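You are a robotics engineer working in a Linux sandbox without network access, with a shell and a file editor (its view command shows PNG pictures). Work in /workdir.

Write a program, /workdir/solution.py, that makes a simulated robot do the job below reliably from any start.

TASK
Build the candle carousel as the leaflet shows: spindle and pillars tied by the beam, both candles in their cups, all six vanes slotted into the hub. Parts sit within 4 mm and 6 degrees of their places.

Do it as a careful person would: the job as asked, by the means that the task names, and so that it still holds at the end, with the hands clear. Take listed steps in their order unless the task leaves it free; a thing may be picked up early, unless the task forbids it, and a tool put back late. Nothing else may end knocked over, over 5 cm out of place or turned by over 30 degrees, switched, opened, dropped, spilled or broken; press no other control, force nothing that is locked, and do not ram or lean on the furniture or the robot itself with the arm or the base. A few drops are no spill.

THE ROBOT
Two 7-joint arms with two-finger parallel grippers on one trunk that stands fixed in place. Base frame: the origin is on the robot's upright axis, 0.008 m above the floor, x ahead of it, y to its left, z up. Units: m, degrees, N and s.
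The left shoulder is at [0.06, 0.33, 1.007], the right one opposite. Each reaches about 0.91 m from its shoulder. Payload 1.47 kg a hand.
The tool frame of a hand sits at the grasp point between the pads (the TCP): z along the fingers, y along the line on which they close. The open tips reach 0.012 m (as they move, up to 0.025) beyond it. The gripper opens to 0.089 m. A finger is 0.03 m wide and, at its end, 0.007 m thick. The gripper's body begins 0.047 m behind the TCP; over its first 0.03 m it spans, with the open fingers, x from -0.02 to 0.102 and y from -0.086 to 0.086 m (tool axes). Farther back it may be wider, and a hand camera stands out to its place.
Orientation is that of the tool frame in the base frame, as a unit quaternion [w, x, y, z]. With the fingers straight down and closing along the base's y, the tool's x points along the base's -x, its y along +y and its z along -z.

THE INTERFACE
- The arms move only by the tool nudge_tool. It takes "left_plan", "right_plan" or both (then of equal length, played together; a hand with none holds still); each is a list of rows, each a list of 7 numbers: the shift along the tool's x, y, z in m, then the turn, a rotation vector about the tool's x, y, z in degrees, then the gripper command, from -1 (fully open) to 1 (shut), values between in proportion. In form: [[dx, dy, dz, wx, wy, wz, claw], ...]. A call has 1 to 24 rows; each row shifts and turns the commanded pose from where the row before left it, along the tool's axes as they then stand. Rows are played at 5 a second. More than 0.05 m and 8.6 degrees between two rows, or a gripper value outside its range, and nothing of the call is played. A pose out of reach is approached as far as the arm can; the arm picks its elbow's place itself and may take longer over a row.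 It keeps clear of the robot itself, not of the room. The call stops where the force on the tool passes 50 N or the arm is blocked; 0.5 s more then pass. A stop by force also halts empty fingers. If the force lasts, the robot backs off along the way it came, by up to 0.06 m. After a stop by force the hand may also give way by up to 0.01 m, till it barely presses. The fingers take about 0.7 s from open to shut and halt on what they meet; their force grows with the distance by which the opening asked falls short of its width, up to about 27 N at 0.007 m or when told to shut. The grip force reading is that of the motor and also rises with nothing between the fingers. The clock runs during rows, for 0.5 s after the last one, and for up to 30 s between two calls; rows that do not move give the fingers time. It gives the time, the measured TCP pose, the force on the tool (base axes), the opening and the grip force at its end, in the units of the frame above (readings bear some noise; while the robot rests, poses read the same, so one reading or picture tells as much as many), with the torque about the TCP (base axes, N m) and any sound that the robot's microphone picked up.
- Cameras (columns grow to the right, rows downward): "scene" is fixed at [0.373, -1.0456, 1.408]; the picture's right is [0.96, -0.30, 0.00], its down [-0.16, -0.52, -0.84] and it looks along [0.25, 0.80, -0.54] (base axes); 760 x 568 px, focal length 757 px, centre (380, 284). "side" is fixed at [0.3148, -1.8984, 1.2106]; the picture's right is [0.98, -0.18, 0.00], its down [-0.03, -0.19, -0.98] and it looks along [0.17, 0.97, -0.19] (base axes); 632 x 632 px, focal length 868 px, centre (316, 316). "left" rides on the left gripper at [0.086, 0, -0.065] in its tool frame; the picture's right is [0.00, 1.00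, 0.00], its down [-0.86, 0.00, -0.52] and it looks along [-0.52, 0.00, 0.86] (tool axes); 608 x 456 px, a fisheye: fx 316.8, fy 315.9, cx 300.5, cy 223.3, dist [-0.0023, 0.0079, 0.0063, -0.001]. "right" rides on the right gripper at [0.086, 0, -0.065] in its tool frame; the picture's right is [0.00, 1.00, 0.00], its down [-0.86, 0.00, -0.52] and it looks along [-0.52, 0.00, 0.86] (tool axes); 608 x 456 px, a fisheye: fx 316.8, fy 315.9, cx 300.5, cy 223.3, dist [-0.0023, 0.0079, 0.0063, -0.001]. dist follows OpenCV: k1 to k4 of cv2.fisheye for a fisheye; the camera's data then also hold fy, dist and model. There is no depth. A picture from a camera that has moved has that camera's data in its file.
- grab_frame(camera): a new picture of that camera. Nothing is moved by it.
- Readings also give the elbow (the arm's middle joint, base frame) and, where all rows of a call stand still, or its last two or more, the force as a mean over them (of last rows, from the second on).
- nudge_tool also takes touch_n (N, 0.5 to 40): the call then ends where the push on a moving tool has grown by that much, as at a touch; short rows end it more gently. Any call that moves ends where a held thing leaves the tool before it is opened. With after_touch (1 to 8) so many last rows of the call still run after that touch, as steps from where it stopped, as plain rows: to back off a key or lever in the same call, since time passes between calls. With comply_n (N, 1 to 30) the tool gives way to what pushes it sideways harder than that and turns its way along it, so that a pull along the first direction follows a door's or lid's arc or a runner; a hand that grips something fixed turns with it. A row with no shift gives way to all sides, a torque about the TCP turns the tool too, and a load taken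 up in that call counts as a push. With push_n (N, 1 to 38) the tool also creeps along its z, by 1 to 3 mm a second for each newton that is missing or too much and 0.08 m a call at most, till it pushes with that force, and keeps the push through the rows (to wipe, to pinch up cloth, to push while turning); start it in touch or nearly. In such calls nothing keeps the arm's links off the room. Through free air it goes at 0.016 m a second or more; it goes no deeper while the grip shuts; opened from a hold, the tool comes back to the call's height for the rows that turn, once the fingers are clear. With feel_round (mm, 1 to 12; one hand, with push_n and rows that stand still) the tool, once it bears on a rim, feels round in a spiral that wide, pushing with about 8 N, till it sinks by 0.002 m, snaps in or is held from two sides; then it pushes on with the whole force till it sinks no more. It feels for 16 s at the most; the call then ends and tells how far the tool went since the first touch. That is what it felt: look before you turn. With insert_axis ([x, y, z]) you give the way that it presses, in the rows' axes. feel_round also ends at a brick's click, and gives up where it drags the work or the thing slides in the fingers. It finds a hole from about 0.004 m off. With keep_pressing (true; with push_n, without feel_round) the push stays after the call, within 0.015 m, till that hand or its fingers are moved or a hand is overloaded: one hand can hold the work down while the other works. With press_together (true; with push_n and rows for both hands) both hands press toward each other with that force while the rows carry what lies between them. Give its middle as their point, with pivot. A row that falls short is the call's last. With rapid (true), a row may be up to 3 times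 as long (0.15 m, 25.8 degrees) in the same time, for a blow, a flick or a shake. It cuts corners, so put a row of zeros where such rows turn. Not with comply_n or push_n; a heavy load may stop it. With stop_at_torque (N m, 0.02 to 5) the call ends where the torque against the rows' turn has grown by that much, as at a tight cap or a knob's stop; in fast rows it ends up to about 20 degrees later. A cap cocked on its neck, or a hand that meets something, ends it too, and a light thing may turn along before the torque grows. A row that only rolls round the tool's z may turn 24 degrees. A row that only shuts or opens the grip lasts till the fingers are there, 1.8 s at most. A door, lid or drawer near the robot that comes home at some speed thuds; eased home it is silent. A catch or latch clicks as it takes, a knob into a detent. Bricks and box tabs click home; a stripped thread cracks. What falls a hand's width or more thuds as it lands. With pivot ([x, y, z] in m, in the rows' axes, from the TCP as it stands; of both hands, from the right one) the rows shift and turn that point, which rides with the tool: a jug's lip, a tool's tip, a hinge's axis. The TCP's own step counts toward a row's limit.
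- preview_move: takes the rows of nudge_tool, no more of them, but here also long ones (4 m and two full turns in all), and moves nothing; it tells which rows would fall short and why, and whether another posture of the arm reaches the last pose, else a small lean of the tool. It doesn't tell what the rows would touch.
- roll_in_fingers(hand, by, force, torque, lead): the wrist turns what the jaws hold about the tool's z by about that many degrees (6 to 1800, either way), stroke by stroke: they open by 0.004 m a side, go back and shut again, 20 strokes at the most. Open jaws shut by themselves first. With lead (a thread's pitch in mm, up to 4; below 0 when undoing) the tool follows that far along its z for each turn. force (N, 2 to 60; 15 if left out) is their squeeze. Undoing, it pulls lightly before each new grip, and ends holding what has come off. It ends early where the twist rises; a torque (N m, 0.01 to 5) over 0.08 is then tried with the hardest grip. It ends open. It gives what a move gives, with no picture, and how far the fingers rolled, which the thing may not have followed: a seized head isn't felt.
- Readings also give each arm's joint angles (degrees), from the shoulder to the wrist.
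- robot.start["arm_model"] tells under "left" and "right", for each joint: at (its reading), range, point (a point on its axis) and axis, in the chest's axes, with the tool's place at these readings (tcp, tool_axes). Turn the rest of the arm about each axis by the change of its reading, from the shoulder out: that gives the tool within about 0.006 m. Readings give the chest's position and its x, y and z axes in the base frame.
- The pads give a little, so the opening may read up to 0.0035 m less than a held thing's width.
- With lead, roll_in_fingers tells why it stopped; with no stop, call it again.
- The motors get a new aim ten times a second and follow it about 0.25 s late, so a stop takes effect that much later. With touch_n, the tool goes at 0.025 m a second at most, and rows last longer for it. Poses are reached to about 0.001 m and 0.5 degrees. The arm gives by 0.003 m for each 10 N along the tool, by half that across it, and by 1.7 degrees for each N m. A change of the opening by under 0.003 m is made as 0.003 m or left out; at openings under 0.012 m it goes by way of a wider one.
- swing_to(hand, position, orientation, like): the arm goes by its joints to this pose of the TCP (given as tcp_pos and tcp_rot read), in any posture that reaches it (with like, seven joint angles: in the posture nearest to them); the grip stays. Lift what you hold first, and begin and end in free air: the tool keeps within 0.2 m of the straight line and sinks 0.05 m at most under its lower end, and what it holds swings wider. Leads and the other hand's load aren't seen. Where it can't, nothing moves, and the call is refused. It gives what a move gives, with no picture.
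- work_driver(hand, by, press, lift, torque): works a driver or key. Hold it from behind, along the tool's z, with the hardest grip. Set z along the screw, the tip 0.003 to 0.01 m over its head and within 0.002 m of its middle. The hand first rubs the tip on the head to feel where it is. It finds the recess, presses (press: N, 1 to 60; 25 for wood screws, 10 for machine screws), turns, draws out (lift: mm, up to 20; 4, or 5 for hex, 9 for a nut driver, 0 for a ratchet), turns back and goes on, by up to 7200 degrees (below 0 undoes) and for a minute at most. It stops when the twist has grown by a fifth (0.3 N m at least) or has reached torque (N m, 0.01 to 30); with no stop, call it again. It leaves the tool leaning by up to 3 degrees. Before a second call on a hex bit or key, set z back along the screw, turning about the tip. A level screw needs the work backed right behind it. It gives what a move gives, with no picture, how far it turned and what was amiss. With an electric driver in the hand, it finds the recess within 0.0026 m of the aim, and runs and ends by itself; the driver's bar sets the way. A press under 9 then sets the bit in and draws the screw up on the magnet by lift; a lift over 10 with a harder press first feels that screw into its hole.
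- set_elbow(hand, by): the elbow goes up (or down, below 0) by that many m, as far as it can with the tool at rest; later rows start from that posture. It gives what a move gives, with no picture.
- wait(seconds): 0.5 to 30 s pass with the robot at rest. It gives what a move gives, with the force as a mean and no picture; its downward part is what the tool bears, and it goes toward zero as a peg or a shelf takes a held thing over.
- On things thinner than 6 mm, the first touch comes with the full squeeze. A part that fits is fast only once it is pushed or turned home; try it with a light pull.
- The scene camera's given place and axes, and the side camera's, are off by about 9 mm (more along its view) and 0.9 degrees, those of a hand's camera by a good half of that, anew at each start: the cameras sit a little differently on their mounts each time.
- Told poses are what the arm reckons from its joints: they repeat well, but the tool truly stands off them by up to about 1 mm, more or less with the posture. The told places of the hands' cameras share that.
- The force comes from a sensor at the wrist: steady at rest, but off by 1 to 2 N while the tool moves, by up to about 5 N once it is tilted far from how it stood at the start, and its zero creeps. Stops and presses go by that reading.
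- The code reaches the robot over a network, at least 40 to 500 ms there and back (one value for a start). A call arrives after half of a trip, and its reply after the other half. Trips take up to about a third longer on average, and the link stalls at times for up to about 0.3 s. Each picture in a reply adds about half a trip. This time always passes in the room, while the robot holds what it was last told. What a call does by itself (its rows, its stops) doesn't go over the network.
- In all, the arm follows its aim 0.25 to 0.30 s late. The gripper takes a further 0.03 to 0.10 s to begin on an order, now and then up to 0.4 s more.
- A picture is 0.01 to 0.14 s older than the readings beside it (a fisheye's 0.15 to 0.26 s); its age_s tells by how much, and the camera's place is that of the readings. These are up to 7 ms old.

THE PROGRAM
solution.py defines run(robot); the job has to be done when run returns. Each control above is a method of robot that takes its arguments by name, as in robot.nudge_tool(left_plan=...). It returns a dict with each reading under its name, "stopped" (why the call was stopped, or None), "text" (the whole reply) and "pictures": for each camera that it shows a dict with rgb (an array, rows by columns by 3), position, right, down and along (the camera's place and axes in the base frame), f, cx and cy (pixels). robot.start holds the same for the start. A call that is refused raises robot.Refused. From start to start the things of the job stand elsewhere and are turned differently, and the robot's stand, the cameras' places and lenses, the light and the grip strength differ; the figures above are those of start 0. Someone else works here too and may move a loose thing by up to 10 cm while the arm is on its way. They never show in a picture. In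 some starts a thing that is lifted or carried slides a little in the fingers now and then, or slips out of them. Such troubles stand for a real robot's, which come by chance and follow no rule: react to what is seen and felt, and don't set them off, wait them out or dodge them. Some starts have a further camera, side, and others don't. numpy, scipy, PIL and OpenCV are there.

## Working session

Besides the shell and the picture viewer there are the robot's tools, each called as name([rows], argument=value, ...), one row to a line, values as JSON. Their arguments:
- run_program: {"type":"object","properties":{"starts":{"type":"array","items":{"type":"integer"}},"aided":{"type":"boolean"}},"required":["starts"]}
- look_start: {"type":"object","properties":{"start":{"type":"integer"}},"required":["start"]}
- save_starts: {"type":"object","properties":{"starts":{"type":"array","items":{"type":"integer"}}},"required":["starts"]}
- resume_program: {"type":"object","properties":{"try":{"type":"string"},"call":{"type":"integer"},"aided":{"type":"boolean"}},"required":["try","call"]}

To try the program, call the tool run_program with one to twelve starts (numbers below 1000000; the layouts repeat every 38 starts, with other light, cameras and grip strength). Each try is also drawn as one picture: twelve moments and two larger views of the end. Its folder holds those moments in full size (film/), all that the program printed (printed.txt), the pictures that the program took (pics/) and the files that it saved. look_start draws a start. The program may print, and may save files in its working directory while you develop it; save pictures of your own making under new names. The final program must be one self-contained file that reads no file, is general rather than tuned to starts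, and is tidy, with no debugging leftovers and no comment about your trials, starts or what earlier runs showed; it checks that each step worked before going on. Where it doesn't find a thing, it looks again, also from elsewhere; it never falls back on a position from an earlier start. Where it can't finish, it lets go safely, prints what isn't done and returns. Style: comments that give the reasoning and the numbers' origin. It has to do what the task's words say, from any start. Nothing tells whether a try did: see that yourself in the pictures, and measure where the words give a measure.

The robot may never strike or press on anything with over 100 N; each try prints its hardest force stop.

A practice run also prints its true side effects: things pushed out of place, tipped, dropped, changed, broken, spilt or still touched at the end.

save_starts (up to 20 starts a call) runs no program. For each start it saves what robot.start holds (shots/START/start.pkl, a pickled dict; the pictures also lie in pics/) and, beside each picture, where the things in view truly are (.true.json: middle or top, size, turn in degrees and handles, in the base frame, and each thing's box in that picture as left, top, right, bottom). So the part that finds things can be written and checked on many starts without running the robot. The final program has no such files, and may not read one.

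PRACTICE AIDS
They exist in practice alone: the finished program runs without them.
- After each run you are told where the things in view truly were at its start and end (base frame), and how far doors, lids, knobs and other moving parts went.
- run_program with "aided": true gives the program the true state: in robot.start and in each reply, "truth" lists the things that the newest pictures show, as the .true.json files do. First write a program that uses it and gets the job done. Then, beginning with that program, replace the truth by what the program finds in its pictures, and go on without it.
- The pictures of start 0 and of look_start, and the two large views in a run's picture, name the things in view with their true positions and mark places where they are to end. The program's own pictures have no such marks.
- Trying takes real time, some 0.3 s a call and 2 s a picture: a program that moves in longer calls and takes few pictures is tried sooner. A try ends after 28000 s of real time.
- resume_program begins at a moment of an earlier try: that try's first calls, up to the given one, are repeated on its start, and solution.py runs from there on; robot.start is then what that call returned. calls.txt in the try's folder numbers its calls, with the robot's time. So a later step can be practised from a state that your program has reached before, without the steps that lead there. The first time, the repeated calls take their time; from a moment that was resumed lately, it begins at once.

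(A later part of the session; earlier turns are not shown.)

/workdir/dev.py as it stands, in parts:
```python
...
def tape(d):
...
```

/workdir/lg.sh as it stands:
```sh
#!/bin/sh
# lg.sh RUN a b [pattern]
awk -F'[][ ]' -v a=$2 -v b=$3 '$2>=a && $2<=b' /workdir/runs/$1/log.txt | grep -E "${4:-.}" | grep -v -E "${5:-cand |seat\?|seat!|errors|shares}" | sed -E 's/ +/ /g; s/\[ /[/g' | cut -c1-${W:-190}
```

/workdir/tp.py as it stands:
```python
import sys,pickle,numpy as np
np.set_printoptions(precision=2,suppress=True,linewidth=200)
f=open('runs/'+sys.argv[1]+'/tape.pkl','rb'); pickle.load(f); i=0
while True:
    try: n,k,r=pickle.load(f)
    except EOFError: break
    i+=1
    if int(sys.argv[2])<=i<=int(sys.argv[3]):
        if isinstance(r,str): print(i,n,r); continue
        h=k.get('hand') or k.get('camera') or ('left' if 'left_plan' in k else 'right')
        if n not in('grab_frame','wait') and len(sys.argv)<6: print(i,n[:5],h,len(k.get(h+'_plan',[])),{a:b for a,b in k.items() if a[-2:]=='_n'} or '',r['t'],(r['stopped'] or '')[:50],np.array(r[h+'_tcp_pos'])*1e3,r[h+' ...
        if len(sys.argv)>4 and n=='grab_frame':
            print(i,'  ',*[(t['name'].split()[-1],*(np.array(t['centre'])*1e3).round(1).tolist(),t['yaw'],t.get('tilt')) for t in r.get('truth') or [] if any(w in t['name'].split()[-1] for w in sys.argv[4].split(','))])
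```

run_program(starts=[87,88,89,90,91,92,93,94,95,96,97,98], aided=true)

```text
start 87: the program ran to its end; ended at 1653 s after 827 calls; force stops 0; side effects: none; picture: runs/026_start87/film.png
truly, at the start (base frame, m): carousel base middle [0.581, -0.04, 0.766], turned -81.0 degrees; carousel spindle middle [0.42, 0.43, 0.847], turned 5.0 degrees; carousel pillar middle [0.656, 0.249, 0.84], turned -8.0 degrees; carousel candle middle [0.643, 0.16, 0.788], turned -8.0 degrees; carousel pillar middle [0.65, 0.205, 0.84], turned -8.0 degrees; carousel candle middle [0.637, 0.116, 0.788], turned -8.0 degrees; carousel beam middle [0.412, 0.192, 0.754], turned 178.0 degrees; carousel hub middle [0.472, -0.228, 0.758], turned -84.0 degrees; carousel vane middle [0.603, -0.221, 0.765], turned 169.0 degrees; carousel vane middle [0.594, -0.266, 0.765], turned 169.0 degrees; carousel vane middle [0.586, -0.312, 0.765], turned 169.0 degrees; carousel vane middle [0.577, -0.357, 0.765], turned 169.0 degrees; carousel vane middle [0.568, -0.402, 0.765], turned 169.0 degrees; carousel vane middle [0.375, -0.47, 0.754], turned 147.0 degrees; carousel parts block middle [0.654, 0.235, 0.759], turned -98.0 degrees; vane rail middle [0.637, -0.345, 0.76], turned 169.0 degrees
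truly, at the end (base frame, m): carousel base middle [0.582, -0.04, 0.766], turned -81.0 degrees; carousel spindle middle [0.582, -0.04, 0.867], turned -126.0 degrees; carousel pillar middle [0.572, 0.028, 0.851], turned -28.0 degrees; carousel candle middle [0.652, -0.029, 0.803], turned 14.0 degrees; carousel pillar middle [0.592, -0.107, 0.851], turned -45.0 degrees; carousel candle middle [0.512, -0.05, 0.803], turned -29.0 degrees; carousel beam middle [0.582, -0.039, 0.928], turned -81.0 degrees; carousel hub middle [0.581, -0.041, 0.962], turned -141.0 degrees; carousel vane middle [0.572, 0.021, 0.966], turned 99.0 degrees; carousel vane middle [0.591, -0.103, 0.965], turned -81.0 degrees; carousel vane middle [0.64, -0.063, 0.965], turned -21.0 degrees; carousel vane middle [0.63, -0.001, 0.966], turned 39.0 degrees; carousel vane middle [0.522, -0.018, 0.965], turned 159.0 degrees; carousel vane middle [0.532, -0.08, 0.965], turned -141.0 degrees
beam 1 of 1: the beam slipped out of the left hand
vane 6 of 6: the vane slipped out of the right hand
The carousel is built.

start 88: the program ran to its end; ended at 1450 s after 658 calls; force stops 0; side effects: none; picture: runs/026_start88/film.png
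truly, at the start (base frame, m): carousel base middle [0.669, -0.158, 0.76], turned -14.0 degrees; carousel spindle middle [0.572, 0.322, 0.841], turned -78.0 degrees; carousel pillar middle [0.712, 0.157, 0.834], turned -20.0 degrees; carousel candle middle [0.681, 0.072, 0.782], turned -20.0 degrees; carousel pillar middle [0.697, 0.115, 0.834], turned -20.0 degrees; carousel candle middle [0.666, 0.03, 0.782], turned -20.0 degrees; carousel beam middle [0.536, 0.196, 0.748], turned -19.0 degrees; carousel hub middle [0.443, -0.258, 0.752], turned 47.0 degrees; carousel vane middle [0.63, -0.338, 0.759], turned 171.0 degrees; carousel vane middle [0.623, -0.384, 0.759], turned 171.0 degrees; carousel vane middle [0.616, -0.429, 0.759], turned 171.0 degrees; carousel vane middle [0.609, -0.475, 0.759], turned 171.0 degrees; carousel vane middle [0.601, -0.52, 0.759], turned 171.0 degrees; carousel vane middle [0.419, -0.582, 0.748], turned -33.0 degrees; carousel parts block middle [0.707, 0.143, 0.753], turned -110.0 degrees
truly, at the end (base frame, m): carousel base middle [0.678, -0.156, 0.76], turned 0.0 degrees; carousel spindle middle [0.678, -0.156, 0.861], turned -110.0 degrees; carousel pillar middle [0.61, -0.156, 0.845], turned -92.0 degrees; carousel candle middle [0.642, -0.134, 0.768], turned 78.0 degrees; carousel pillar middle [0.746, -0.156, 0.845], turned 39.0 degrees; carousel candle middle [0.662, -0.117, 0.768], turned -86.0 degrees; carousel beam middle [0.536, 0.196, 0.748], turned -19.0 degrees; carousel hub middle [0.443, -0.258, 0.752], turned 47.0 degrees; carousel vane middle [0.63, -0.338, 0.759], turned 171.0 degrees; carousel vane middle [0.623, -0.384, 0.759], turned 171.0 degrees; carousel vane middle [0.616, -0.429, 0.759], turned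 171.0 degrees; carousel vane middle [0.609, -0.475, 0.759], turned 171.0 degrees; carousel vane middle [0.601, -0.52, 0.759], turned 171.0 degrees; carousel vane middle [0.419, -0.582, 0.748], turned -33.0 degrees
candle 2 of 2: the candle slipped out of the right hand
candle 2 of 2: the fingers shut to 0.0 mm on the candle
candle 1 of 2: no hand can take the candle where it lies
candle 1 of 2: no hand can take the candle where it lies
candle 1 of 2: no hand can take the candle where it lies
candle 1 of 2: no hand can take the candle where it lies
candle 1 of 2: no hand can take the candle where it lies
candle 1 of 2: the fingers met something on their way to the candle
candle 1 of 2: no hand can take the candle where it lies
Not done: candle 1 of 2, candle 2 of 2, beam 1 of 1, hub 1 of 1, vane 1 of 6, vane 2 of 6, vane 3 of 6, vane 4 of 6, vane 5 of 6, vane 6 of 6.

start 89: the program ran to its end; ended at 1738 s after 780 calls; force stops 0; side effects: none; picture: runs/026_start89/film.png
truly, at the start (base frame, m): carousel base middle [0.466, 0.084, 0.755], turned -173.0 degrees; carousel spindle middle [0.627, 0.511, 0.836], turned -119.0 degrees; carousel pillar middle [0.646, 0.394, 0.829], turned -11.0 degrees; carousel candle middle [0.629, 0.306, 0.777], turned -11.0 degrees; carousel pillar middle [0.637, 0.35, 0.829], turned -11.0 degrees; carousel candle middle [0.62, 0.261, 0.777], turned -11.0 degrees; carousel beam middle [0.446, 0.348, 0.742], turned -3.0 degrees; carousel hub middle [0.383, -0.182, 0.747], turned 34.0 degrees; carousel vane middle [0.509, -0.104, 0.754], turned -166.0 degrees; carousel vane middle [0.52, -0.148, 0.754], turned -166.0 degrees; carousel vane middle [0.532, -0.193, 0.754], turned -166.0 degrees; carousel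 vane middle [0.543, -0.237, 0.754], turned -166.0 degrees; carousel vane middle [0.555, -0.282, 0.754], turned -166.0 degrees; carousel vane middle [0.39, -0.28, 0.742], turned 13.0 degrees; vane rail middle [0.593, -0.201, 0.749], turned -166.0 degrees; candle carousel leaflet middle [0.804, -0.168, 0.868], turned -103.0 degrees
truly, at the end (base frame, m): carousel base middle [0.466, 0.084, 0.755], turned -173.0 degrees; carousel spindle middle [0.466, 0.083, 0.856], turned -174.0 degrees; carousel pillar middle [0.534, 0.092, 0.84], turned -37.0 degrees; carousel candle middle [0.458, 0.154, 0.792], turned -67.0 degrees; carousel pillar middle [0.399, 0.076, 0.84], turned -79.0 degrees; carousel candle middle [0.475, 0.014, 0.792], turned 37.0 degrees; carousel beam middle [0.466, 0.084, 0.916], turned 7.0 degrees; carousel hub middle [0.466, 0.082, 0.951], turned -114.0 degrees; carousel vane middle [0.429, 0.133, 0.954], turned 126.0 degrees; carousel vane middle [0.502, 0.031, 0.953], turned -54.0 degrees; carousel vane middle [0.492, 0.14, 0.954], turned 66.0 degrees; carousel vane middle [0.403, 0.076, 0.954], turned -174.0 degrees; carousel vane middle [0.528, 0.088, 0.954], turned 6.0 degrees; carousel vane middle [0.44, 0.025, 0.953], turned -114.0 degrees
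vane 6 of 6: the vane slipped out of the right hand
vane 6 of 6: the vane is not where it was
vane 6 of 6: the fingers shut to 12.0 mm on the vane
The carousel is built.

start 90: the program ran to its end; ended at 2124 s after 1258 calls; force stops 0; side effects: none; picture: runs/026_start90/film.png
truly, at the start (base frame, m): carousel base middle [0.642, 0.041, 0.753], turned -9.0 degrees; carousel spindle middle [0.782, 0.465, 0.834], turned 25.0 degrees; carousel pillar middle [0.697, 0.381, 0.827], turned -21.0 degrees; carousel candle middle [0.665, 0.297, 0.775], turned -21.0 degrees; carousel pillar middle [0.681, 0.339, 0.827], turned -21.0 degrees; carousel candle middle [0.649, 0.255, 0.775], turned -21.0 degrees; carousel beam middle [0.526, 0.368, 0.741], turned -152.0 degrees; carousel hub middle [0.446, 0.005, 0.745], turned 170.0 degrees; carousel vane middle [0.432, -0.086, 0.741], turned 170.0 degrees; carousel vane middle [0.626, -0.153, 0.752], turned 174.0 degrees; carousel vane middle [0.622, -0.199, 0.752], turned 174.0 degrees; carousel vane middle [0.504, -0.198, 0.741], turned 55.0 degrees; carousel vane middle [0.613, -0.291, 0.752], turned 174.0 degrees; carousel vane middle [0.515, -0.416, 0.741], turned 40.0 degrees; vane rail middle [0.676, -0.228, 0.747], turned 174.0 degrees; candle carousel leaflet middle [0.828, -0.372, 0.867], turned -103.0 degrees
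truly, at the end (base frame, m): carousel base middle [0.635, 0.045, 0.753], turned -14.0 degrees; carousel spindle middle [0.634, 0.045, 0.854], turned -18.0 degrees; carousel pillar middle [0.7, 0.029, 0.838], turned -34.0 degrees; carousel candle middle [0.514, 0.497, 0.741], turned 120.0 degrees; carousel pillar middle [0.569, 0.061, 0.838], turned -49.0 degrees; carousel candle middle [0.651, 0.114, 0.79], turned -65.0 degrees; carousel beam middle [0.526, 0.368, 0.741], turned -152.0 degrees; carousel hub middle [0.446, 0.005, 0.745], turned 170.0 degrees; carousel vane middle [0.432, -0.086, 0.741], turned 170.0 degrees; carousel vane middle [0.626, -0.153, 0.752], turned 174.0 degrees; carousel vane middle [0.622, -0.199, 0.752], turned 174.0 degrees; carousel vane middle [0.504, -0.198, 0.741], turned 55.0 degrees; carousel vane middle [0.613, -0.291, 0.752], turned 174.0 degrees; carousel vane middle [0.515, -0.416, 0.741], turned 40.0 degrees
candle 2 of 2: the candle slipped out of the left hand
candle 2 of 2: no hand can take the candle where it lies
candle 2 of 2: the candle did not go onto the cup
candle 2 of 2: the candle did not go onto the cup
candle 2 of 2: the candle did not go onto the cup
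candle 2 of 2: the candle did not go onto the cup
candle 2 of 2: the candle did not go onto the cup
Not done: candle 2 of 2, beam 1 of 1, hub 1 of 1, vane 1 of 6, vane 2 of 6, vane 3 of 6, vane 4 of 6, vane 5 of 6, vane 6 of 6.

start 91: the program ran to its end; ended at 1939 s after 883 calls; force stops 0; side effects: cc hub is still touched; picture: runs/026_start91/film.png
truly, at the start (base frame, m): carousel base middle [0.421, 0.067, 0.759], turned 2.0 degrees; carousel spindle middle [0.392, 0.396, 0.84], turned -26.0 degrees; carousel pillar middle [0.635, 0.28, 0.833], turned 33.0 degrees; carousel candle middle [0.683, 0.205, 0.781], turned 33.0 degrees; carousel pillar middle [0.659, 0.243, 0.833], turned 33.0 degrees; carousel candle middle [0.707, 0.167, 0.781], turned 33.0 degrees; carousel beam middle [0.443, 0.239, 0.747], turned 170.0 degrees; carousel hub middle [0.404, -0.124, 0.751], turned -126.0 degrees; carousel vane middle [0.599, -0.102, 0.747], turned -142.0 degrees; carousel vane middle [0.631, -0.253, 0.758], turned 165.0 degrees; carousel vane middle [0.62, -0.298, 0.758], turned 165.0 degrees; carousel vane middle [0.608, -0.342, 0.758], turned 165.0 degrees; carousel vane middle [0.596, -0.387, 0.758], turned 165.0 degrees; carousel vane middle [0.538, -0.499, 0.747], turned -109.0 degrees; vane rail middle [0.669, -0.335, 0.753], turned 165.0 degrees
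truly, at the end (base frame, m): carousel base middle [0.421, 0.067, 0.759], turned 2.0 degrees; carousel spindle middle [0.421, 0.066, 0.86], turned -131.0 degrees; carousel pillar middle [0.489, 0.069, 0.844], turned -11.0 degrees; carousel candle middle [0.423, -0.005, 0.796], turned 63.0 degrees; carousel pillar middle [0.353, 0.064, 0.844], turned -56.0 degrees; carousel candle middle [0.419, 0.137, 0.796], turned 34.0 degrees; carousel beam middle [0.421, 0.066, 0.921], turned -178.0 degrees; carousel hub middle [0.098, -0.022, 0.166], turned -116.0 degrees; carousel vane middle [0.599, -0.102, 0.747], turned -142.0 degrees; carousel vane middle [0.631, -0.253, 0.758], turned 165.0 degrees; carousel vane middle [0.62, -0.298, 0.758], turned 165.0 degrees; carousel vane middle [0.608, -0.342, 0.758], turned 165.0 degrees; carousel vane middle [0.596, -0.387, 0.758], turned 165.0 degrees; carousel vane middle [0.538, -0.499, 0.747], turned -109.0 degrees
spindle 1 of 1: the spindle slipped out of the right hand
hub 1 of 1: the hub slipped out of the right hand
hub 1 of 1: no loose hub was found
hub 1 of 1: no loose hub was found
hub 1 of 1: no loose hub was found
hub 1 of 1: no loose hub was found
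hub 1 of 1: no loose hub was found
hub 1 of 1: no loose hub was found
hub 1 of 1: no loose hub was found
Not done: hub 1 of 1, vane 1 of 6, vane 2 of 6, vane 3 of 6, vane 4 of 6, vane 5 of 6, vane 6 of 6.

start 92: the program ran to its end; ended at 1829 s after 813 calls; force stops 0; side effects: none; picture: runs/026_start92/film.png
truly, at the start (base frame, m): carousel base middle [0.61, 0.137, 0.766], turned 19.0 degrees; carousel spindle middle [0.682, 0.581, 0.847], turned -139.0 degrees; carousel pillar middle [0.623, 0.438, 0.84], turned -3.0 degrees; carousel candle middle [0.618, 0.349, 0.788], turned -3.0 degrees; carousel pillar middle [0.621, 0.394, 0.84], turned -3.0 degrees; carousel candle middle [0.616, 0.304, 0.788], turned -3.0 degrees; carousel beam middle [0.456, 0.441, 0.754], turned 162.0 degrees; carousel hub middle [0.515, -0.21, 0.758], turned -6.0 degrees; carousel vane middle [0.468, -0.088, 0.754], turned 104.0 degrees; carousel vane middle [0.643, -0.063, 0.765], turned 178.0 degrees; carousel vane middle [0.642, -0.109, 0.765], turned 178.0 degrees; carousel vane middle [0.64, -0.155, 0.765], turned 178.0 degrees; carousel vane middle [0.639, -0.201, 0.765], turned 178.0 degrees; carousel vane middle [0.626, -0.297, 0.754], turned 86.0 degrees; vane rail middle [0.698, -0.134, 0.76], turned 178.0 degrees; carousel parts block middle [0.622, 0.423, 0.759], turned -93.0 degrees
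truly, at the end (base frame, m): carousel base middle [0.61, 0.137, 0.766], turned 19.0 degrees; carousel spindle middle [0.61, 0.137, 0.867], turned -179.0 degrees; carousel pillar middle [0.674, 0.159, 0.851], turned -14.0 degrees; carousel candle middle [0.586, 0.204, 0.803], turned -30.0 degrees; carousel pillar middle [0.545, 0.114, 0.851], turned -30.0 degrees; carousel candle middle [0.633, 0.07, 0.803], turned 46.0 degrees; carousel beam middle [0.61, 0.137, 0.928], turned -161.0 degrees; carousel hub middle [0.609, 0.138, 0.962], turned -163.0 degrees; carousel vane middle [0.549, 0.12, 0.965], turned -163.0 degrees; carousel vane middle [0.669, 0.157, 0.966], turned 17.0 degrees; carousel vane middle [0.563, 0.181, 0.965], turned 137.0 degrees; carousel vane middle [0.623, 0.199, 0.965], turned 77.0 degrees; carousel vane middle [0.655, 0.095, 0.966], turned -43.0 degrees; carousel vane middle [0.595, 0.076, 0.966], turned -103.0 degrees
hub 1 of 1: the hub slipped out of the left hand
vane 6 of 6: the vane slipped out of the right hand
The carousel is built.

start 93: the program ran to its end; ended at 1702 s after 803 calls; force stops 0; side effects: none; picture: runs/026_start93/film.png
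truly, at the start (base frame, m): carousel base middle [0.421, -0.051, 0.759], turned -7.0 degrees; carousel spindle middle [0.694, 0.373, 0.84], turned -70.0 degrees; carousel pillar middle [0.728, 0.109, 0.833], turned -21.0 degrees; carousel candle middle [0.696, 0.025, 0.781], turned -21.0 degrees; carousel pillar middle [0.712, 0.067, 0.833], turned -21.0 degrees; carousel candle middle [0.68, -0.017, 0.781], turned -21.0 degrees; carousel beam middle [0.543, 0.209, 0.746], turned 111.0 degrees; carousel hub middle [0.384, -0.372, 0.751], turned 71.0 degrees; carousel vane middle [0.562, -0.144, 0.747], turned -102.0 degrees; carousel vane middle [0.351, -0.261, 0.747], turned -153.0 degrees; carousel vane middle [0.546, -0.371, 0.758], turned 177.0 degrees; carousel vane middle [0.544, -0.417, 0.758], turned 177.0 degrees; carousel vane middle [0.542, -0.463, 0.758], turned 177.0 degrees; carousel vane middle [0.389, -0.567, 0.747], turned -110.0 degrees; carousel parts block middle [0.723, 0.095, 0.751], turned -111.0 degrees; vane rail middle [0.602, -0.397, 0.753], turned 177.0 degrees
truly, at the end (base frame, m): carousel base middle [0.421, -0.051, 0.759], turned -7.0 degrees; carousel spindle middle [0.421, -0.05, 0.86], turned -58.0 degrees; carousel pillar middle [0.354, -0.042, 0.844], turned 31.0 degrees; carousel candle middle [0.43, 0.02, 0.796], turned -57.0 degrees; carousel pillar middle [0.489, -0.059, 0.844], turned 62.0 degrees; carousel candle middle [0.412, -0.121, 0.796], turned 47.0 degrees; carousel beam middle [0.421, -0.051, 0.92], turned 173.0 degrees; carousel hub middle [0.421, -0.05, 0.955], turned 111.0 degrees; carousel vane middle [0.382, -0.1, 0.958], turned -129.0 degrees; carousel vane middle [0.399, 0.008, 0.958], turned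 111.0 degrees; carousel vane middle [0.461, -0.001, 0.958], turned 51.0 degrees; carousel vane middle [0.444, -0.109, 0.958], turned -69.0 degrees; carousel vane middle [0.359, -0.041, 0.958], turned 171.0 degrees; carousel vane middle [0.483, -0.06, 0.958], turned -9.0 degrees; vane rail middle [0.603, -0.396, 0.753], turned 177.0 degrees
spindle 1 of 1: the spindle slipped out of the left hand
beam 1 of 1: the beam slipped out of the left hand
hub 1 of 1: the hub slipped out of the right hand
vane 4 of 6: the vane slipped out of the right hand
The carousel is built.

start 94: the program ran to its end; ended at 1445 s after 776 calls; force stops 0; side effects: none; picture: runs/026_start94/film.png
truly, at the start (base frame, m): carousel base middle [0.587, -0.047, 0.752], turned -6.0 degrees; carousel spindle middle [0.701, 0.47, 0.833], turned -176.0 degrees; carousel pillar middle [0.679, 0.234, 0.826], turned -30.0 degrees; carousel candle middle [0.633, 0.157, 0.774], turned -30.0 degrees; carousel pillar middle [0.656, 0.196, 0.826], turned -30.0 degrees; carousel candle middle [0.61, 0.118, 0.774], turned -30.0 degrees; carousel beam middle [0.487, 0.396, 0.74], turned -3.0 degrees; carousel hub middle [0.418, -0.113, 0.744], turned 59.0 degrees; carousel vane middle [0.66, -0.191, 0.752], turned 173.0 degrees; carousel vane middle [0.654, -0.236, 0.752], turned 173.0 degrees; carousel vane middle [0.649, -0.282, 0.752], turned 173.0 degrees; carousel vane middle [0.431, -0.281, 0.74], turned 79.0 degrees; carousel vane middle [0.638, -0.373, 0.752], turned 173.0 degrees; carousel vane middle [0.514, -0.444, 0.74], turned 144.0 degrees; carousel parts block middle [0.671, 0.222, 0.745], turned -120.0 degrees
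truly, at the end (base frame, m): carousel base middle [0.587, -0.047, 0.752], turned -5.0 degrees; carousel spindle middle [0.587, -0.047, 0.853], turned 58.0 degrees; carousel pillar middle [0.52, -0.04, 0.837], turned -51.0 degrees; carousel candle middle [0.581, -0.117, 0.789], turned -36.0 degrees; carousel pillar middle [0.655, -0.053, 0.837], turned 39.0 degrees; carousel candle middle [0.594, 0.024, 0.789], turned -52.0 degrees; carousel beam middle [0.588, -0.046, 0.914], turned 174.0 degrees; carousel hub middle [0.587, -0.047, 0.948], turned 54.0 degrees; carousel vane middle [0.55, -0.098, 0.952], turned -126.0 degrees; carousel vane middle [0.65, -0.053, 0.952], turned -6.0 degrees; carousel vane middle [0.525, -0.04, 0.952], turned 174.0 degrees; carousel vane middle [0.613, -0.104, 0.952], turned -66.0 degrees; carousel vane middle [0.562, 0.011, 0.952], turned 114.0 degrees; carousel vane middle [0.624, 0.004, 0.952], turned 54.0 degrees
beam 1 of 1: the beam slipped out of the left hand
hub 1 of 1: the hub slipped out of the right hand
vane 1 of 6: the vane slipped out of the right hand
The carousel is built.

start 95: the program ran to its end; ended at 1810 s after 847 calls; force stops 0; side effects: none; picture: runs/026_start95/film.png
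truly, at the start (base frame, m): carousel base middle [0.555, 0.074, 0.75], turned -115.0 degrees; carousel spindle middle [0.635, 0.59, 0.831], turned -41.0 degrees; carousel pillar middle [0.583, 0.414, 0.824], turned -12.0 degrees; carousel candle middle [0.565, 0.326, 0.772], turned -12.0 degrees; carousel pillar middle [0.574, 0.37, 0.824], turned -12.0 degrees; carousel candle middle [0.556, 0.282, 0.772], turned -12.0 degrees; carousel beam middle [0.406, 0.297, 0.738], turned 130.0 degrees; carousel hub middle [0.427, -0.237, 0.742], turned -13.0 degrees; carousel vane middle [0.61, -0.109, 0.749], turned -180.0 degrees; carousel vane middle [0.61, -0.155, 0.749], turned -180.0 degrees; carousel vane middle [0.61, -0.201, 0.749], turned -180.0 degrees; carousel vane middle [0.61, -0.247, 0.749], turned -180.0 degrees; carousel vane middle [0.508, -0.274, 0.738], turned 90.0 degrees; carousel vane middle [0.61, -0.339, 0.749], turned -180.0 degrees; carousel parts block middle [0.58, 0.399, 0.743], turned -102.0 degrees; vane rail middle [0.667, -0.224, 0.744], turned -180.0 degrees
truly, at the end (base frame, m): carousel base middle [0.554, 0.074, 0.75], turned -115.0 degrees; carousel spindle middle [0.555, 0.074, 0.851], turned 145.0 degrees; carousel pillar middle [0.526, 0.012, 0.835], turned -37.0 degrees; carousel candle middle [0.49, 0.104, 0.787], turned -37.0 degrees; carousel pillar middle [0.583, 0.136, 0.835], turned 143.0 degrees; carousel candle middle [0.619, 0.045, 0.787], turned 129.0 degrees; carousel beam middle [0.555, 0.074, 0.912], turned 66.0 degrees; carousel hub middle [0.555, 0.073, 0.946], turned 4.0 degrees; carousel vane middle [0.618, 0.077, 0.949], turned 4.0 degrees; carousel vane middle [0.527, 0.017, 0.949], turned -117.0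 degrees; carousel vane middle [0.584, 0.129, 0.949], turned 64.0 degrees; carousel vane middle [0.59, 0.021, 0.949], turned -56.0 degrees; carousel vane middle [0.521, 0.126, 0.95], turned 124.0 degrees; carousel vane middle [0.493, 0.069, 0.95], turned -177.0 degrees; carousel parts block middle [0.58, 0.4, 0.743], turned -102.0 degrees
spindle 1 of 1: the spindle slipped out of the left hand
beam 1 of 1: the beam slipped out of the left hand
hub 1 of 1: the hub slipped out of the left hand
vane 2 of 6: the vane slipped out of the left hand
The carousel is built.

start 96: the program ran to its end; ended at 2158 s after 909 calls; force stops 0; side effects: none; picture: runs/026_start96/film.png
truly, at the start (base frame, m): carousel base middle [0.43, 0.109, 0.765], turned 114.0 degrees; carousel spindle middle [0.741, 0.339, 0.846], turned 80.0 degrees; carousel pillar middle [0.68, 0.262, 0.839], turned -16.0 degrees; carousel candle middle [0.655, 0.176, 0.787], turned -16.0 degrees; carousel pillar middle [0.667, 0.219, 0.839], turned -16.0 degrees; carousel candle middle [0.642, 0.132, 0.787], turned -16.0 degrees; carousel beam middle [0.433, 0.346, 0.753], turned -117.0 degrees; carousel hub middle [0.439, -0.191, 0.757], turned 81.0 degrees; carousel vane middle [0.493, -0.094, 0.753], turned -165.0 degrees; carousel vane middle [0.618, -0.193, 0.764], turned -174.0 degrees; carousel vane middle [0.622, -0.239, 0.764], turned -174.0 degrees; carousel vane middle [0.446, -0.284, 0.753], turned -169.0 degrees; carousel vane middle [0.512, -0.344, 0.753], turned -149.0 degrees; carousel vane middle [0.472, -0.469, 0.753], turned 162.0 degrees; vane rail middle [0.681, -0.256, 0.759], turned -174.0 degrees; carousel parts block middle [0.675, 0.248,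 0.758], turned -106.0 degrees
truly, at the end (base frame, m): carousel base middle [0.43, 0.109, 0.765], turned 105.0 degrees; carousel spindle middle [0.43, 0.109, 0.866], turned -26.0 degrees; carousel pillar middle [0.448, 0.043, 0.85], turned 137.0 degrees; carousel candle middle [0.362, 0.09, 0.802], turned 134.0 degrees; carousel pillar middle [0.413, 0.174, 0.85], turned 170.0 degrees; carousel candle middle [0.499, 0.127, 0.802], turned -102.0 degrees; carousel beam middle [0.431, 0.108, 0.927], turned -75.0 degrees; carousel hub middle [0.431, 0.108, 0.961], turned 165.0 degrees; carousel vane middle [0.386, 0.064, 0.964], turned -135.0 degrees; carousel vane middle [0.37, 0.125, 0.965], turned 165.0 degrees; carousel vane middle [0.414, 0.169, 0.965], turned 105.0 degrees; carousel vane middle [0.475, 0.153, 0.964], turned 45.0 degrees; carousel vane middle [0.446, 0.047, 0.964], turned -75.0 degrees; carousel vane middle [0.491, 0.091, 0.964], turned -15.0 degrees
spindle 1 of 1: the spindle slipped out of the left hand
beam 1 of 1: the beam slipped out of the left hand
beam 1 of 1: the beam slipped out of the left hand
vane 2 of 6: the vane slipped out of the right hand
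The carousel is built.

start 97: the program ran to its end; ended at 1270 s after 602 calls; force stops 0; side effects: none; picture: runs/026_start97/film.png
truly, at the start (base frame, m): carousel base middle [0.486, 0.064, 0.754], turned 172.0 degrees; carousel spindle middle [0.501, 0.509, 0.823], turned 143.0 degrees; carousel pillar middle [0.596, 0.391, 0.828], turned 3.0 degrees; carousel candle middle [0.6, 0.302, 0.776], turned 3.0 degrees; carousel pillar middle [0.598, 0.347, 0.828], turned 3.0 degrees; carousel candle middle [0.602, 0.257, 0.776], turned 3.0 degrees; carousel beam middle [0.413, 0.283, 0.742], turned 138.0 degrees; carousel hub middle [0.405, -0.125, 0.746], turned 27.0 degrees; carousel vane middle [0.578, -0.102, 0.753], turned 177.0 degrees; carousel vane middle [0.576, -0.148, 0.753], turned 177.0 degrees; carousel vane middle [0.574, -0.194, 0.753], turned 177.0 degrees; carousel vane middle [0.571, -0.24, 0.753], turned 177.0 degrees; carousel vane middle [0.569, -0.286, 0.753], turned 177.0 degrees; carousel vane middle [0.505, -0.396, 0.742], turned -107.0 degrees; vane rail middle [0.629, -0.22, 0.748], turned 177.0 degrees; carousel parts block middle [0.596, 0.376, 0.747], turned -87.0 degrees
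truly, at the end (base frame, m): carousel base middle [0.486, 0.064, 0.754], turned 172.0 degrees; carousel spindle middle [0.486, 0.064, 0.855], turned 156.0 degrees; carousel pillar middle [0.553, 0.054, 0.839], turned -36.0 degrees; carousel candle middle [0.476, -0.006, 0.791], turned -51.0 degrees; carousel pillar middle [0.419, 0.074, 0.839], turned -6.0 degrees; carousel candle middle [0.496, 0.134, 0.791], turned -71.0 degrees; carousel beam middle [0.486, 0.064, 0.916], turned 171.0 degrees; carousel hub middle [0.568, -0.067, 0.761], turned -172.0 degrees; carousel vane middle [0.578, -0.102, 0.753], turned 177.0 degrees; carousel vane middle [0.576, -0.148, 0.753], turned 177.0 degrees; carousel vane middle [0.574, -0.194, 0.753], turned 177.0 degrees; carousel vane middle [0.571, -0.24, 0.753], turned 177.0 degrees; carousel vane middle [0.569, -0.286, 0.753], turned 177.0 degrees; carousel vane middle [0.505, -0.396, 0.742], turned -107.0 degrees
spindle 1 of 1: the spindle slipped out of the left hand
beam 1 of 1: the beam slipped out of the left hand
hub 1 of 1: the hub slipped out of the left hand
hub 1 of 1: no hand can take the hub where it lies
hub 1 of 1: no hand can take the hub where it lies
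hub 1 of 1: no hand can take the hub where it lies
hub 1 of 1: no hand can take the hub where it lies
hub 1 of 1: no hand can take the hub where it lies
hub 1 of 1: no hand can take the hub where it lies
hub 1 of 1: no hand can take the hub where it lies
Not done: hub 1 of 1, vane 1 of 6, vane 2 of 6, vane 3 of 6, vane 4 of 6, vane 5 of 6, vane 6 of 6.

start 98: the program ran to its end; ended at 1418 s after 574 calls; force stops 0; side effects: none; picture: runs/026_start98/film.png
truly, at the start (base frame, m): carousel base middle [0.627, -0.093, 0.754], turned -97.0 degrees; carousel spindle middle [0.528, 0.423, 0.835], turned -57.0 degrees; carousel pillar middle [0.714, 0.202, 0.828], turned 18.0 degrees; carousel candle middle [0.742, 0.116, 0.776], turned 18.0 degrees; carousel pillar middle [0.728, 0.159, 0.828], turned 18.0 degrees; carousel candle middle [0.756, 0.074, 0.776], turned 18.0 degrees; carousel beam middle [0.528, 0.165, 0.741], turned 49.0 degrees; carousel hub middle [0.434, -0.255, 0.746], turned -15.0 degrees; carousel vane middle [0.677, -0.261, 0.753], turned 162.0 degrees; carousel vane middle [0.663, -0.304, 0.753], turned 162.0 degrees; carousel vane middle [0.649, -0.348, 0.753], turned 162.0 degrees; carousel vane middle [0.634, -0.392, 0.753], turned 162.0 degrees; carousel vane middle [0.516, -0.408, 0.742], turned 147.0 degrees; carousel vane middle [0.416, -0.589, 0.742], turned -146.0 degrees
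truly, at the end (base frame, m): carousel base middle [0.627, -0.093, 0.754], turned -97.0 degrees; carousel spindle middle [1.027, 0.034, 0.75], turned -39.0 degrees; carousel pillar middle [0.714, 0.202, 0.828], turned 18.0 degrees; carousel candle middle [0.742, 0.116, 0.776], turned 18.0 degrees; carousel pillar middle [0.728, 0.159, 0.828], turned 18.0 degrees; carousel candle middle [0.756, 0.074, 0.776], turned 18.0 degrees; carousel beam middle [0.528, 0.165, 0.741], turned 49.0 degrees; carousel hub middle [0.434, -0.255, 0.746], turned -15.0 degrees; carousel vane middle [0.677, -0.261, 0.753], turned 162.0 degrees; carousel vane middle [0.663, -0.304, 0.753], turned 162.0 degrees; carousel vane middle [0.649, -0.348, 0.753], turned 162.0 degrees; carousel vane middle [0.634, -0.392, 0.753], turned 162.0 degrees; carousel vane middle [0.516, -0.408, 0.742], turned 147.0 degrees; carousel vane middle [0.416, -0.589, 0.742], turned -146.0 degrees
spindle 1 of 1: the spindle slipped out of the left hand
spindle 1 of 1: no loose spindle was found
spindle 1 of 1: no loose spindle was found
spindle 1 of 1: no loose spindle was found
spindle 1 of 1: no loose spindle was found
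spindle 1 of 1: no loose spindle was found
spindle 1 of 1: no loose spindle was found
spindle 1 of 1: no loose spindle was found
Not done: spindle 1 of 1, pillar 1 of 2, pillar 2 of 2, candle 1 of 2, candle 2 of 2, beam 1 of 1, hub 1 of 1, vane 1 of 6, vane 2 of 6, vane 3 of 6, vane 4 of 6, vane 5 of 6, vane 6 of 6.
```

```bash
cd /workdir; for s in 88 90 91 96 97 98 89; do echo == $s; grep -E "FUMBLE |MISHAP|STOP|Trace" runs/026_start$s/log.txt | sed -E 's/ +/ /g' | cut -c1-130 | head -7; done; W=170 ./lg.sh 026_start90 170 330 "MISHAP|PLAN|pre-grasp|gap|put down|peck|measured candle|cand candle 0.[3-9]" xx | head -40
```

```text
== 88
[187 353s] FUMBLE candle 0.75 [ 0.68 -0.11 0.91] [0.06 0.19 0.98]
[190 357s] MISHAP candle 2 of 2 the candle slipped out of the right hand
[248 492s] MISHAP candle 2 of 2 the fingers shut to 0.0 mm on the candle
[337 677s] MISHAP candle 1 of 2 no hand can take the candle where it lies
[384 771s] MISHAP candle 1 of 2 no hand can take the candle where it lies
[428 883s] MISHAP candle 1 of 2 no hand can take the candle where it lies
[475 998s] MISHAP candle 1 of 2 no hand can take the candle where it lies
== 90
[180 326s] FUMBLE candle 0.65 [0.67 0.12 0.9 ] [-0.24 0.14 0.96]
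[183 330s] MISHAP candle 2 of 2 the candle slipped out of the left hand
[213 371s] MISHAP candle 2 of 2 no hand can take the candle where it lies
[411 703s] MISHAP candle 2 of 2 the candle did not go onto the cup
[623 1069s] MISHAP candle 2 of 2 the candle did not go onto the cup
[824 1408s] MISHAP candle 2 of 2 the candle did not go onto the cup
[1024 1727s] MISHAP candle 2 of 2 the candle did not go onto the cup
== 91
[38 84s] FUMBLE spindle 0.36 [0.35 0.27 0.86] [0.42 0.07 0.91]
[41 87s] MISHAP spindle 1 of 1 the spindle slipped out of the right hand
[349 631s] FUMBLE hub 0.48 [ 0.41 -0.04 0.94] [0.1 0.46 0.88]
[352 635s] MISHAP hub 1 of 1 the hub slipped out of the right hand
[422 779s] MISHAP hub 1 of 1 no loose hub was found
[488 949s] MISHAP hub 1 of 1 no loose hub was found
[554 1112s] MISHAP hub 1 of 1 no loose hub was found
== 96
[36 97s] FUMBLE spindle 0.62 [0.56 0.22 0.87] [-0.07 -0.22 0.97]
[39 101s] MISHAP spindle 1 of 1 the spindle slipped out of the left hand
[276 677s] FUMBLE beam 0.37 [0.41 0.25 0.93] [0.79 0.24 0.56]
[279 682s] MISHAP beam 1 of 1 the beam slipped out of the left hand
[432 1074s] MISHAP beam 1 of 1 the beam slipped out of the left hand
[634 1515s] FUMBLE vane 0.58 [ 0.53 -0.03 0.98] [-0.09 0.24 0.97]
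[637 1520s] MISHAP vane 2 of 6 the vane slipped out of the right hand
== 97
[35 85s] FUMBLE spindle 0.45 [0.45 0.3 0.85] [0.33 0.09 0.94]
[38 90s] MISHAP spindle 1 of 1 the spindle slipped out of the left hand
[264 554s] FUMBLE beam 0.87 [0.46 0.09 1.01] [ 0.67 -0.07 0.74]
[267 558s] MISHAP beam 1 of 1 the beam slipped out of the left hand
[419 865s] FUMBLE hub 0.39 [ 0.43 -0.04 0.92] [ 0.21 -0.5 0.84]
[422 869s] MISHAP hub 1 of 1 the hub slipped out of the left hand
[452 920s] MISHAP hub 1 of 1 no hand can take the hub where it lies
== 98
[39 76s] FUMBLE spindle 0.79 [ 0.7 -0.03 0.91] [-0.74 0.4 0.53]
[42 80s] MISHAP spindle 1 of 1 the spindle slipped out of the left hand
[112 225s] MISHAP spindle 1 of 1 no loose spindle was found
[178 396s] MISHAP spindle 1 of 1 no loose spindle was found
[244 567s] MISHAP spindle 1 of 1 no loose spindle was found
[310 738s] MISHAP spindle 1 of 1 no loose spindle was found
[376 910s] MISHAP spindle 1 of 1 no loose spindle was found
== 89
[557 1229s] FUMBLE vane 0.68 [ 0.42 -0.04 0.98] [-0.02 0.36 0.93]
[560 1233s] MISHAP vane 6 of 6 the vane slipped out of the right hand
[613 1360s] MISHAP vane 6 of 6 the vane is not where it was
[648 1448s] MISHAP vane 6 of 6 the fingers shut to 12.0 mm on the vane
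[176 318s] pre-grasp candle 0.77 [-0.22 -0.63 0. 0. -0. -0. ]
[178 322s] gap 13.6 [0.3 1.8 0.9]
[183 330s] MISHAP candle 2 of 2 the candle slipped out of the left hand
[213 371s] cand candle 0.68 0.97 201 [0.74 0.22 0.74] [-1. 0.08 0. ] False
[213 371s] MISHAP candle 2 of 2 no hand can take the candle where it lies
[231 417s] cand candle 0.68 0.87 156 [0.67 0.22 0.74] [1. -0.09 -0. ] False
[231 417s] PLAN candle left 3.32 90 [10. 55. 0. 69. -0. 56. 5.] True [55. 68. 0. 71. -89. 91. 139.]
[236 434s] pre-grasp candle 0.82 [0.11 -0.68 0.34 -0.12 -0. -0. ]
[238 439s] gap 13.6 [0.6 -0.7 2.7]
[254 470s] measured candle ['0.67 33', '0.59 46', '0.54 25'] [0.64 -0.38 0.89 -0.36 -0.45 0. ] 
[256 475s] peck candle [0. 0.] left 7.1 of 13.5 [0.18 -0.07]
[259 480s] peck candle [-0.19 0.13] left 7.2 of 13.5 [0.22 -0.31]
[262 485s] peck candle [0.03 -0.27] left 7.2 of 13.5 [-0.27 0.4 ]
[265 490s] peck candle [0.27 0.26] left 7.1 of 13.5 [0.08 0.13]
[274 502s] measured candle ['0.88 46', '0.61 20', '0.39 25'] [-0.88 0.26 0.04 0.17 0.81 0. ] 
[277 507s] peck candle [-0.51 -0.07] left 7.3 of 13.5 [-0.05 -0.14]
[280 512s] peck candle [0.49 -0.23] left 12.7 of 13.5 [0.03 -0.01]
[283 516s] peck candle [-0.16 0.45] left 7.3 of 13.5 [-0.1 -0.36]
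[286 521s] peck candle [-0.32 -0.45] left 12.5 of 13.5 [0.02 0.11]
[296 534s] measured candle ['0.78 33', '0.71 46', '0.55 26'] [0.48 0. 0.06 -0.23 -0.76 0. ] 
[299 540s] peck candle [0.69 0.18] left 7.4 of 13.5 [-0.13 -0.22]
[302 545s] peck candle [-0.72 0.22] left 12.4 of 13.5 [-0.07 0.61]
[305 549s] peck candle [0.35 -0.54] left 12.4 of 13.5 [-0.52 1.05]
[308 554s] peck candle [0.26 0.6 ] left 12.4 of 13.5 [-0.22 0.37]
[317 564s] measured candle ['0.73 45', '0.64 19', '0.43 25'] [-0.08 -0.19 0.41 0.07 0.28 -0. ] 
[319 568s] peck candle [-0.78 -0.33] left 13.0 of 13.5 [-0.17 0.92]
[322 573s] peck candle [0.92 -0.15] left 7.2 of 13.5 [-0.37 0.4 ]
[325 578s] peck candle [-0.56 0.58] left 12.6 of 13.5 [0.29 0.17]
[328 582s] peck candle [-0.13 -0.73] left 7.3 of 13.5 [-0.01 0.7 ]
```

```bash
cd /workdir/runs/026_start90 && python3 -c "
import cv2,numpy as np
a=cv2.imread('zoom236.jpg');b=cv2.imread('zoom254.jpg');c=cv2.imread('zoom176.jpg')
cv2.imwrite('/workdir/m.jpg',cv2.resize(np.vstack([np.hstack([c,a,b[:,1200:]]),np.hstack([b[:,:1200],0*a])]),None,fx=.75,fy=.75))"; cd /workdir;  W=170 ./lg.sh 026_start90 405 640 "MISHAP|PLAN|pre-grasp|gap|put down|base |cand candle 0.[3-9]" xx | head -20; grep -h " base " runs/026_start90/log.txt | cut -c1-60; python3 - <<'E'
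import pickle,numpy as np
for run in ('026_start96','026_start90','026_start88'):
    f=open(f'runs/{run}/tape.pkl','rb'); pickle.load(f); i=0; last=None
    while True:
        try: n,k,r=pickle.load(f)
        except EOFError: break
        i+=1
        for t in (isinstance(r,dict) and r.get('truth')) or []:
            if t['name']=='carousel base':
                v=np.r_[np.array(t['centre'])*1e3,t['yaw']]
                if last is None or np.abs(v-last).max()>1.5: print(run,i,v); last=v
E
```

```text
[411 703s] MISHAP candle 2 of 2 the candle did not go onto the cup
[440 748s] base [639.6 42.62 733.43] 0.72 979 [4.22 -1.35 4.96 0.13 -0.11 -0.09] [2.3 -2.86 16.49 0.33 0.52 -0.37]
[440 748s] PLAN candle left 3.09 90 [-13. -42. -0. 129. 4. 73. -14.] False [-23. 27. -0. 119. -0. 34. 7.]
[443 772s] put down [0.27 0.3 2.09]
[447 776s] PLAN candle left 1.8 60 [-24. 50. -0. 76. 3. 84. 5.] True [52. 60. 0. 64. -60. 82. 124.]
[450 780s] pre-grasp candle 0.95 [0.08 0.13 -1.29 0.1 -0. -0. ]
[452 785s] gap 13.6 [1.2 -1.1 2.9]
[623 1069s] MISHAP candle 2 of 2 the candle did not go onto the cup
[26 39s] base [642.8   40.91 733.52] 0.88 1586 [ 4.22 -1.35 
[213 371s] base [642.83  40.83 733.82] 0.71 589 [ 4.22 -1.35
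[231 417s] base [642.4   40.9  733.47] 0.69 579 [ 4.22 -1.35
[440 748s] base [639.6   42.62 733.43] 0.72 979 [ 4.22 -1.35
[655 1120s] base [639.87  42.08 733.64] 0.69 631 [ 4.22 -1.3
[849 1448s] base [638.07  42.71 733.48] 0.70 562 [ 4.22 -1.3
[1054 1771s] base [637.06  42.95 733.63] 0.72 992 [ 4.22 -1.
[1248 2091s] base [635.68  44.06 733.63] 0.70 633 [ 4.22 -1.
026_start96 1 [430. 109. 765. 114.]
026_start96 277 [426. 104. 765. 107.]
026_start96 278 [430. 109. 765. 105.]
026_start90 1 [642.  41. 753.  -9.]
026_start90 340 [641.  43. 753. -10.]
026_start90 382 [639.  43. 753. -11.]
026_start90 897 [637.  43. 753. -12.]
026_start90 1158 [635.  44. 753. -13.]
026_start88 1 [ 669. -158.  760.  -14.]
026_start88 247 [ 678. -159.  764.   -4.]
026_start88 248 [ 678. -156.  760.    0.]
```

View /workdir/m.jpg

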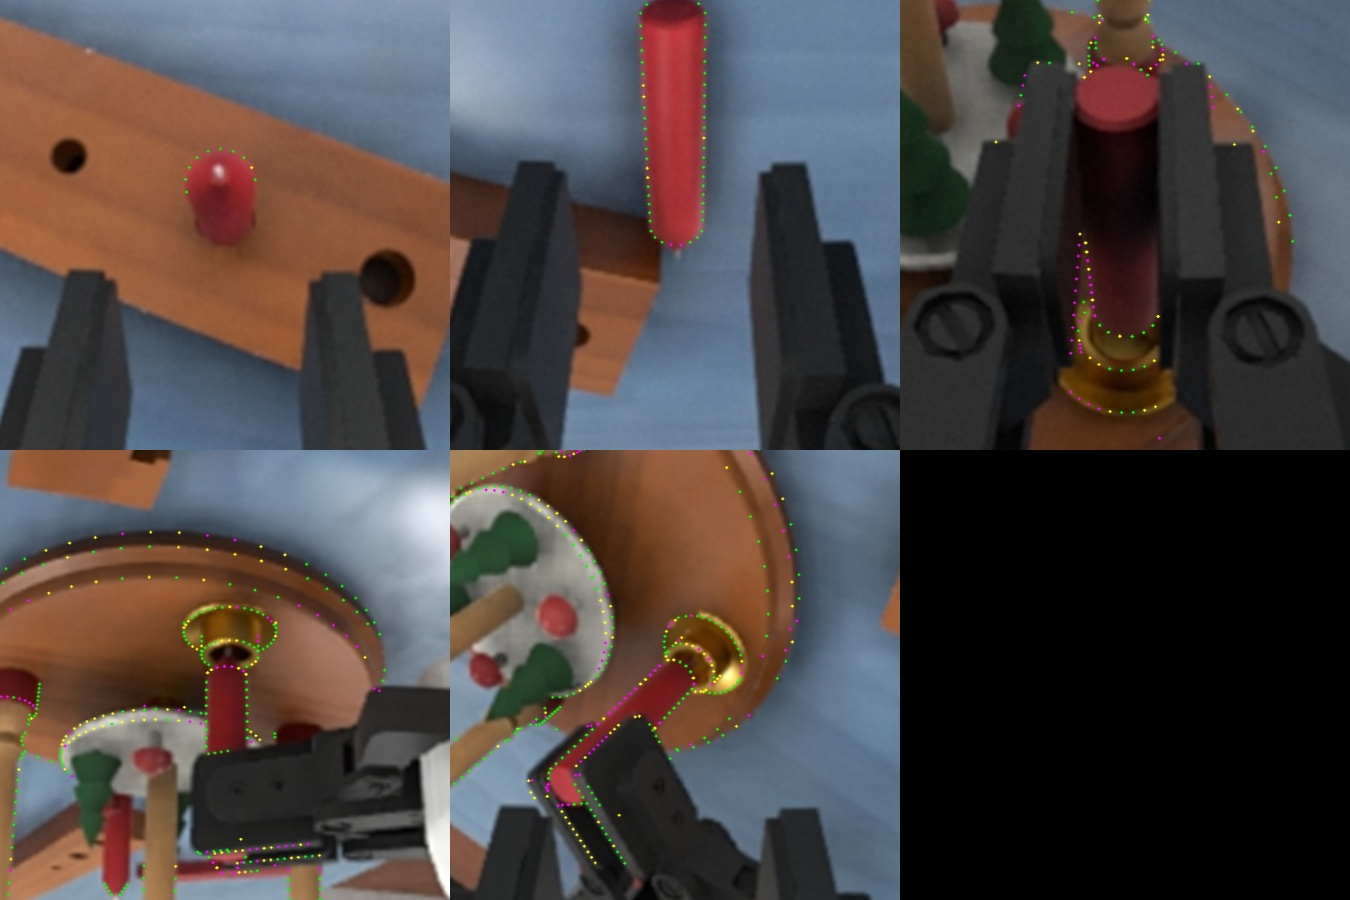

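```bash
cd /workdir; W=170 ./lg.sh 026_start88 190 340 "MISHAP|PLAN|pre-grasp|gap|put down|PLACED|cand candle 0.[0-9]+ 0.[6-9]" xx | head -24; python3 tp.py 026_start88 244 250 | cut -c1-200; W=170 ./lg.sh 026_start97 422 480 "cand hub 0.[0-9]+ 0.[6-9]" xx | head; cd runs/026_start88; ls zoom2*; python3 -c "
import cv2,numpy as np,glob
a=cv2.imread(sorted(glob.glob('zoom2[34]*.jpg'))[0])[:,:600];b=cv2.imread('../026_start97/film.png')[600:,50:590]; b=cv2.resize(b,(810,600))
cv2.imwrite('/workdir/m.jpg',np.hstack([a,b]))"
```

```text
[190 357s] MISHAP candle 2 of 2 the candle slipped out of the right hand
[221 404s] cand candle 0.3 0.65 14 [0.69 -0.13 0.74] [-0. -0. 1.] False
[239 445s] cand candle 0.5 0.65 270 [0.59 -0.11 0.77] [0.97 -0.23 0.03] True
[239 445s] cand candle 0.49 0.64 280 [0.59 -0.11 0.77] [0.97 -0.23 -0. ] True
[239 445s] cand candle 0.48 0.65 277 [0.59 -0.11 0.77] [0.97 -0.23 0.02] True
[239 445s] cand candle 0.48 0.62 267 [0.59 -0.11 0.77] [0.96 -0.24 -0.16] True
[239 445s] cand candle 0.48 0.69 262 [0.66 -0.13 0.77] [-0.97 0.23 0. ] True
[239 445s] cand candle 0.48 0.7 260 [0.66 -0.13 0.77] [-0.97 0.23 0.01] True
[239 445s] cand candle 0.46 0.71 261 [0.66 -0.13 0.77] [-0.97 0.23 0.03] True
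[239 445s] cand candle 0.44 0.64 267 [0.59 -0.11 0.78] [0.94 -0.25 -0.21] True
[239 445s] cand candle 0.43 0.72 255 [0.66 -0.13 0.76] [-0.97 0.24 0.1 ] True
[239 445s] cand candle 0.42 0.73 115 [1. 0.3 0.82] [0.56 0.29 -0.78] True
[239 445s] PLAN candle right 3.11 45 [35. 31. -1. 112. -69. 44. -86.] True [10. 25. -8. 135. -27. -27. 17.]
[245 485s] pre-grasp candle 0.84 [0.38 1.46 -1.57 0.77 -0.32 -0. ]
[247 490s] gap 0.0 [0.3 0. 0.4]
[248 492s] MISHAP candle 2 of 2 the fingers shut to 0.0 mm on the candle
[275 534s] cand candle 0.53 0.69 170 [1.05 0.31 0.75] [0. -0. 1.] False
[275 534s] cand candle 0.52 0.63 176 [1.05 0.31 0.74] [0. -0. 1.] False
[301 589s] cand candle 0.52 0.63 417 [0.68 -0.11 0.78] [-0.97 -0.23 -0.11] True
[301 589s] cand candle 0.46 0.63 416 [0.68 -0.11 0.78] [-0.97 -0.23 -0.11] True
[301 589s] cand candle 0.46 0.74 285 [0.68 -0.14 0.76] [-0.97 0.21 0.1 ] True
[301 589s] cand candle 0.44 0.63 324 [0.97 0.22 0.83] [0.21 0.06 -0.98] True
[301 589s] cand candle 0.43 0.62 269 [0.97 0.22 0.82] [0.52 0.38 -0.77] True
[301 589s] cand candle 0.42 0.63 247 [0.66 -0.11 0.78] [-0.72 -0.25 -0.65] True
246 nudge right 15 {'touch_n': 4} 489.0 stopped in row 15 (right hand): the force on the t [ 591.  -104.1  795. ] [0.0, 0.6, 0.6] 29.6 [36, 31, -1, 112, -68, 45, -87] 
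247 nudge right 1  490.3  [ 590.6 -104.1  794.3] [0.3, 0.0, 0.4] 0.0 [36, 31, -1, 112, -68, 45, -87] 
248 nudge right 1  491.7  [ 590.6 -104.   794.3] [0.4, 0.0, 0.4] 30.0 [36, 31, -1, 112, -68, 45, -87] 
249 nudge right 6  493.8  [560.5 -80.3 834.1] [0.4, 0.2, 0.2] 30.0 [38, 25, 2, 115, -64, 50, -89] 
250 swing right 0  497.2  [ 501.3 -134.4  839.1] [0.4, 0.1, 0.3] 30.0 [37, 12, 1, 132, -68, 47, -84] 
[452 920s] cand hub 0.59 0.8 461 [0.58 -0.07 0.76] [-0.93 0.37 0. ] False
[470 966s] cand hub 0.49 0.87 321 [0.58 -0.07 0.76] [-0.93 0.36 0. ] False
zoom245.jpg
```

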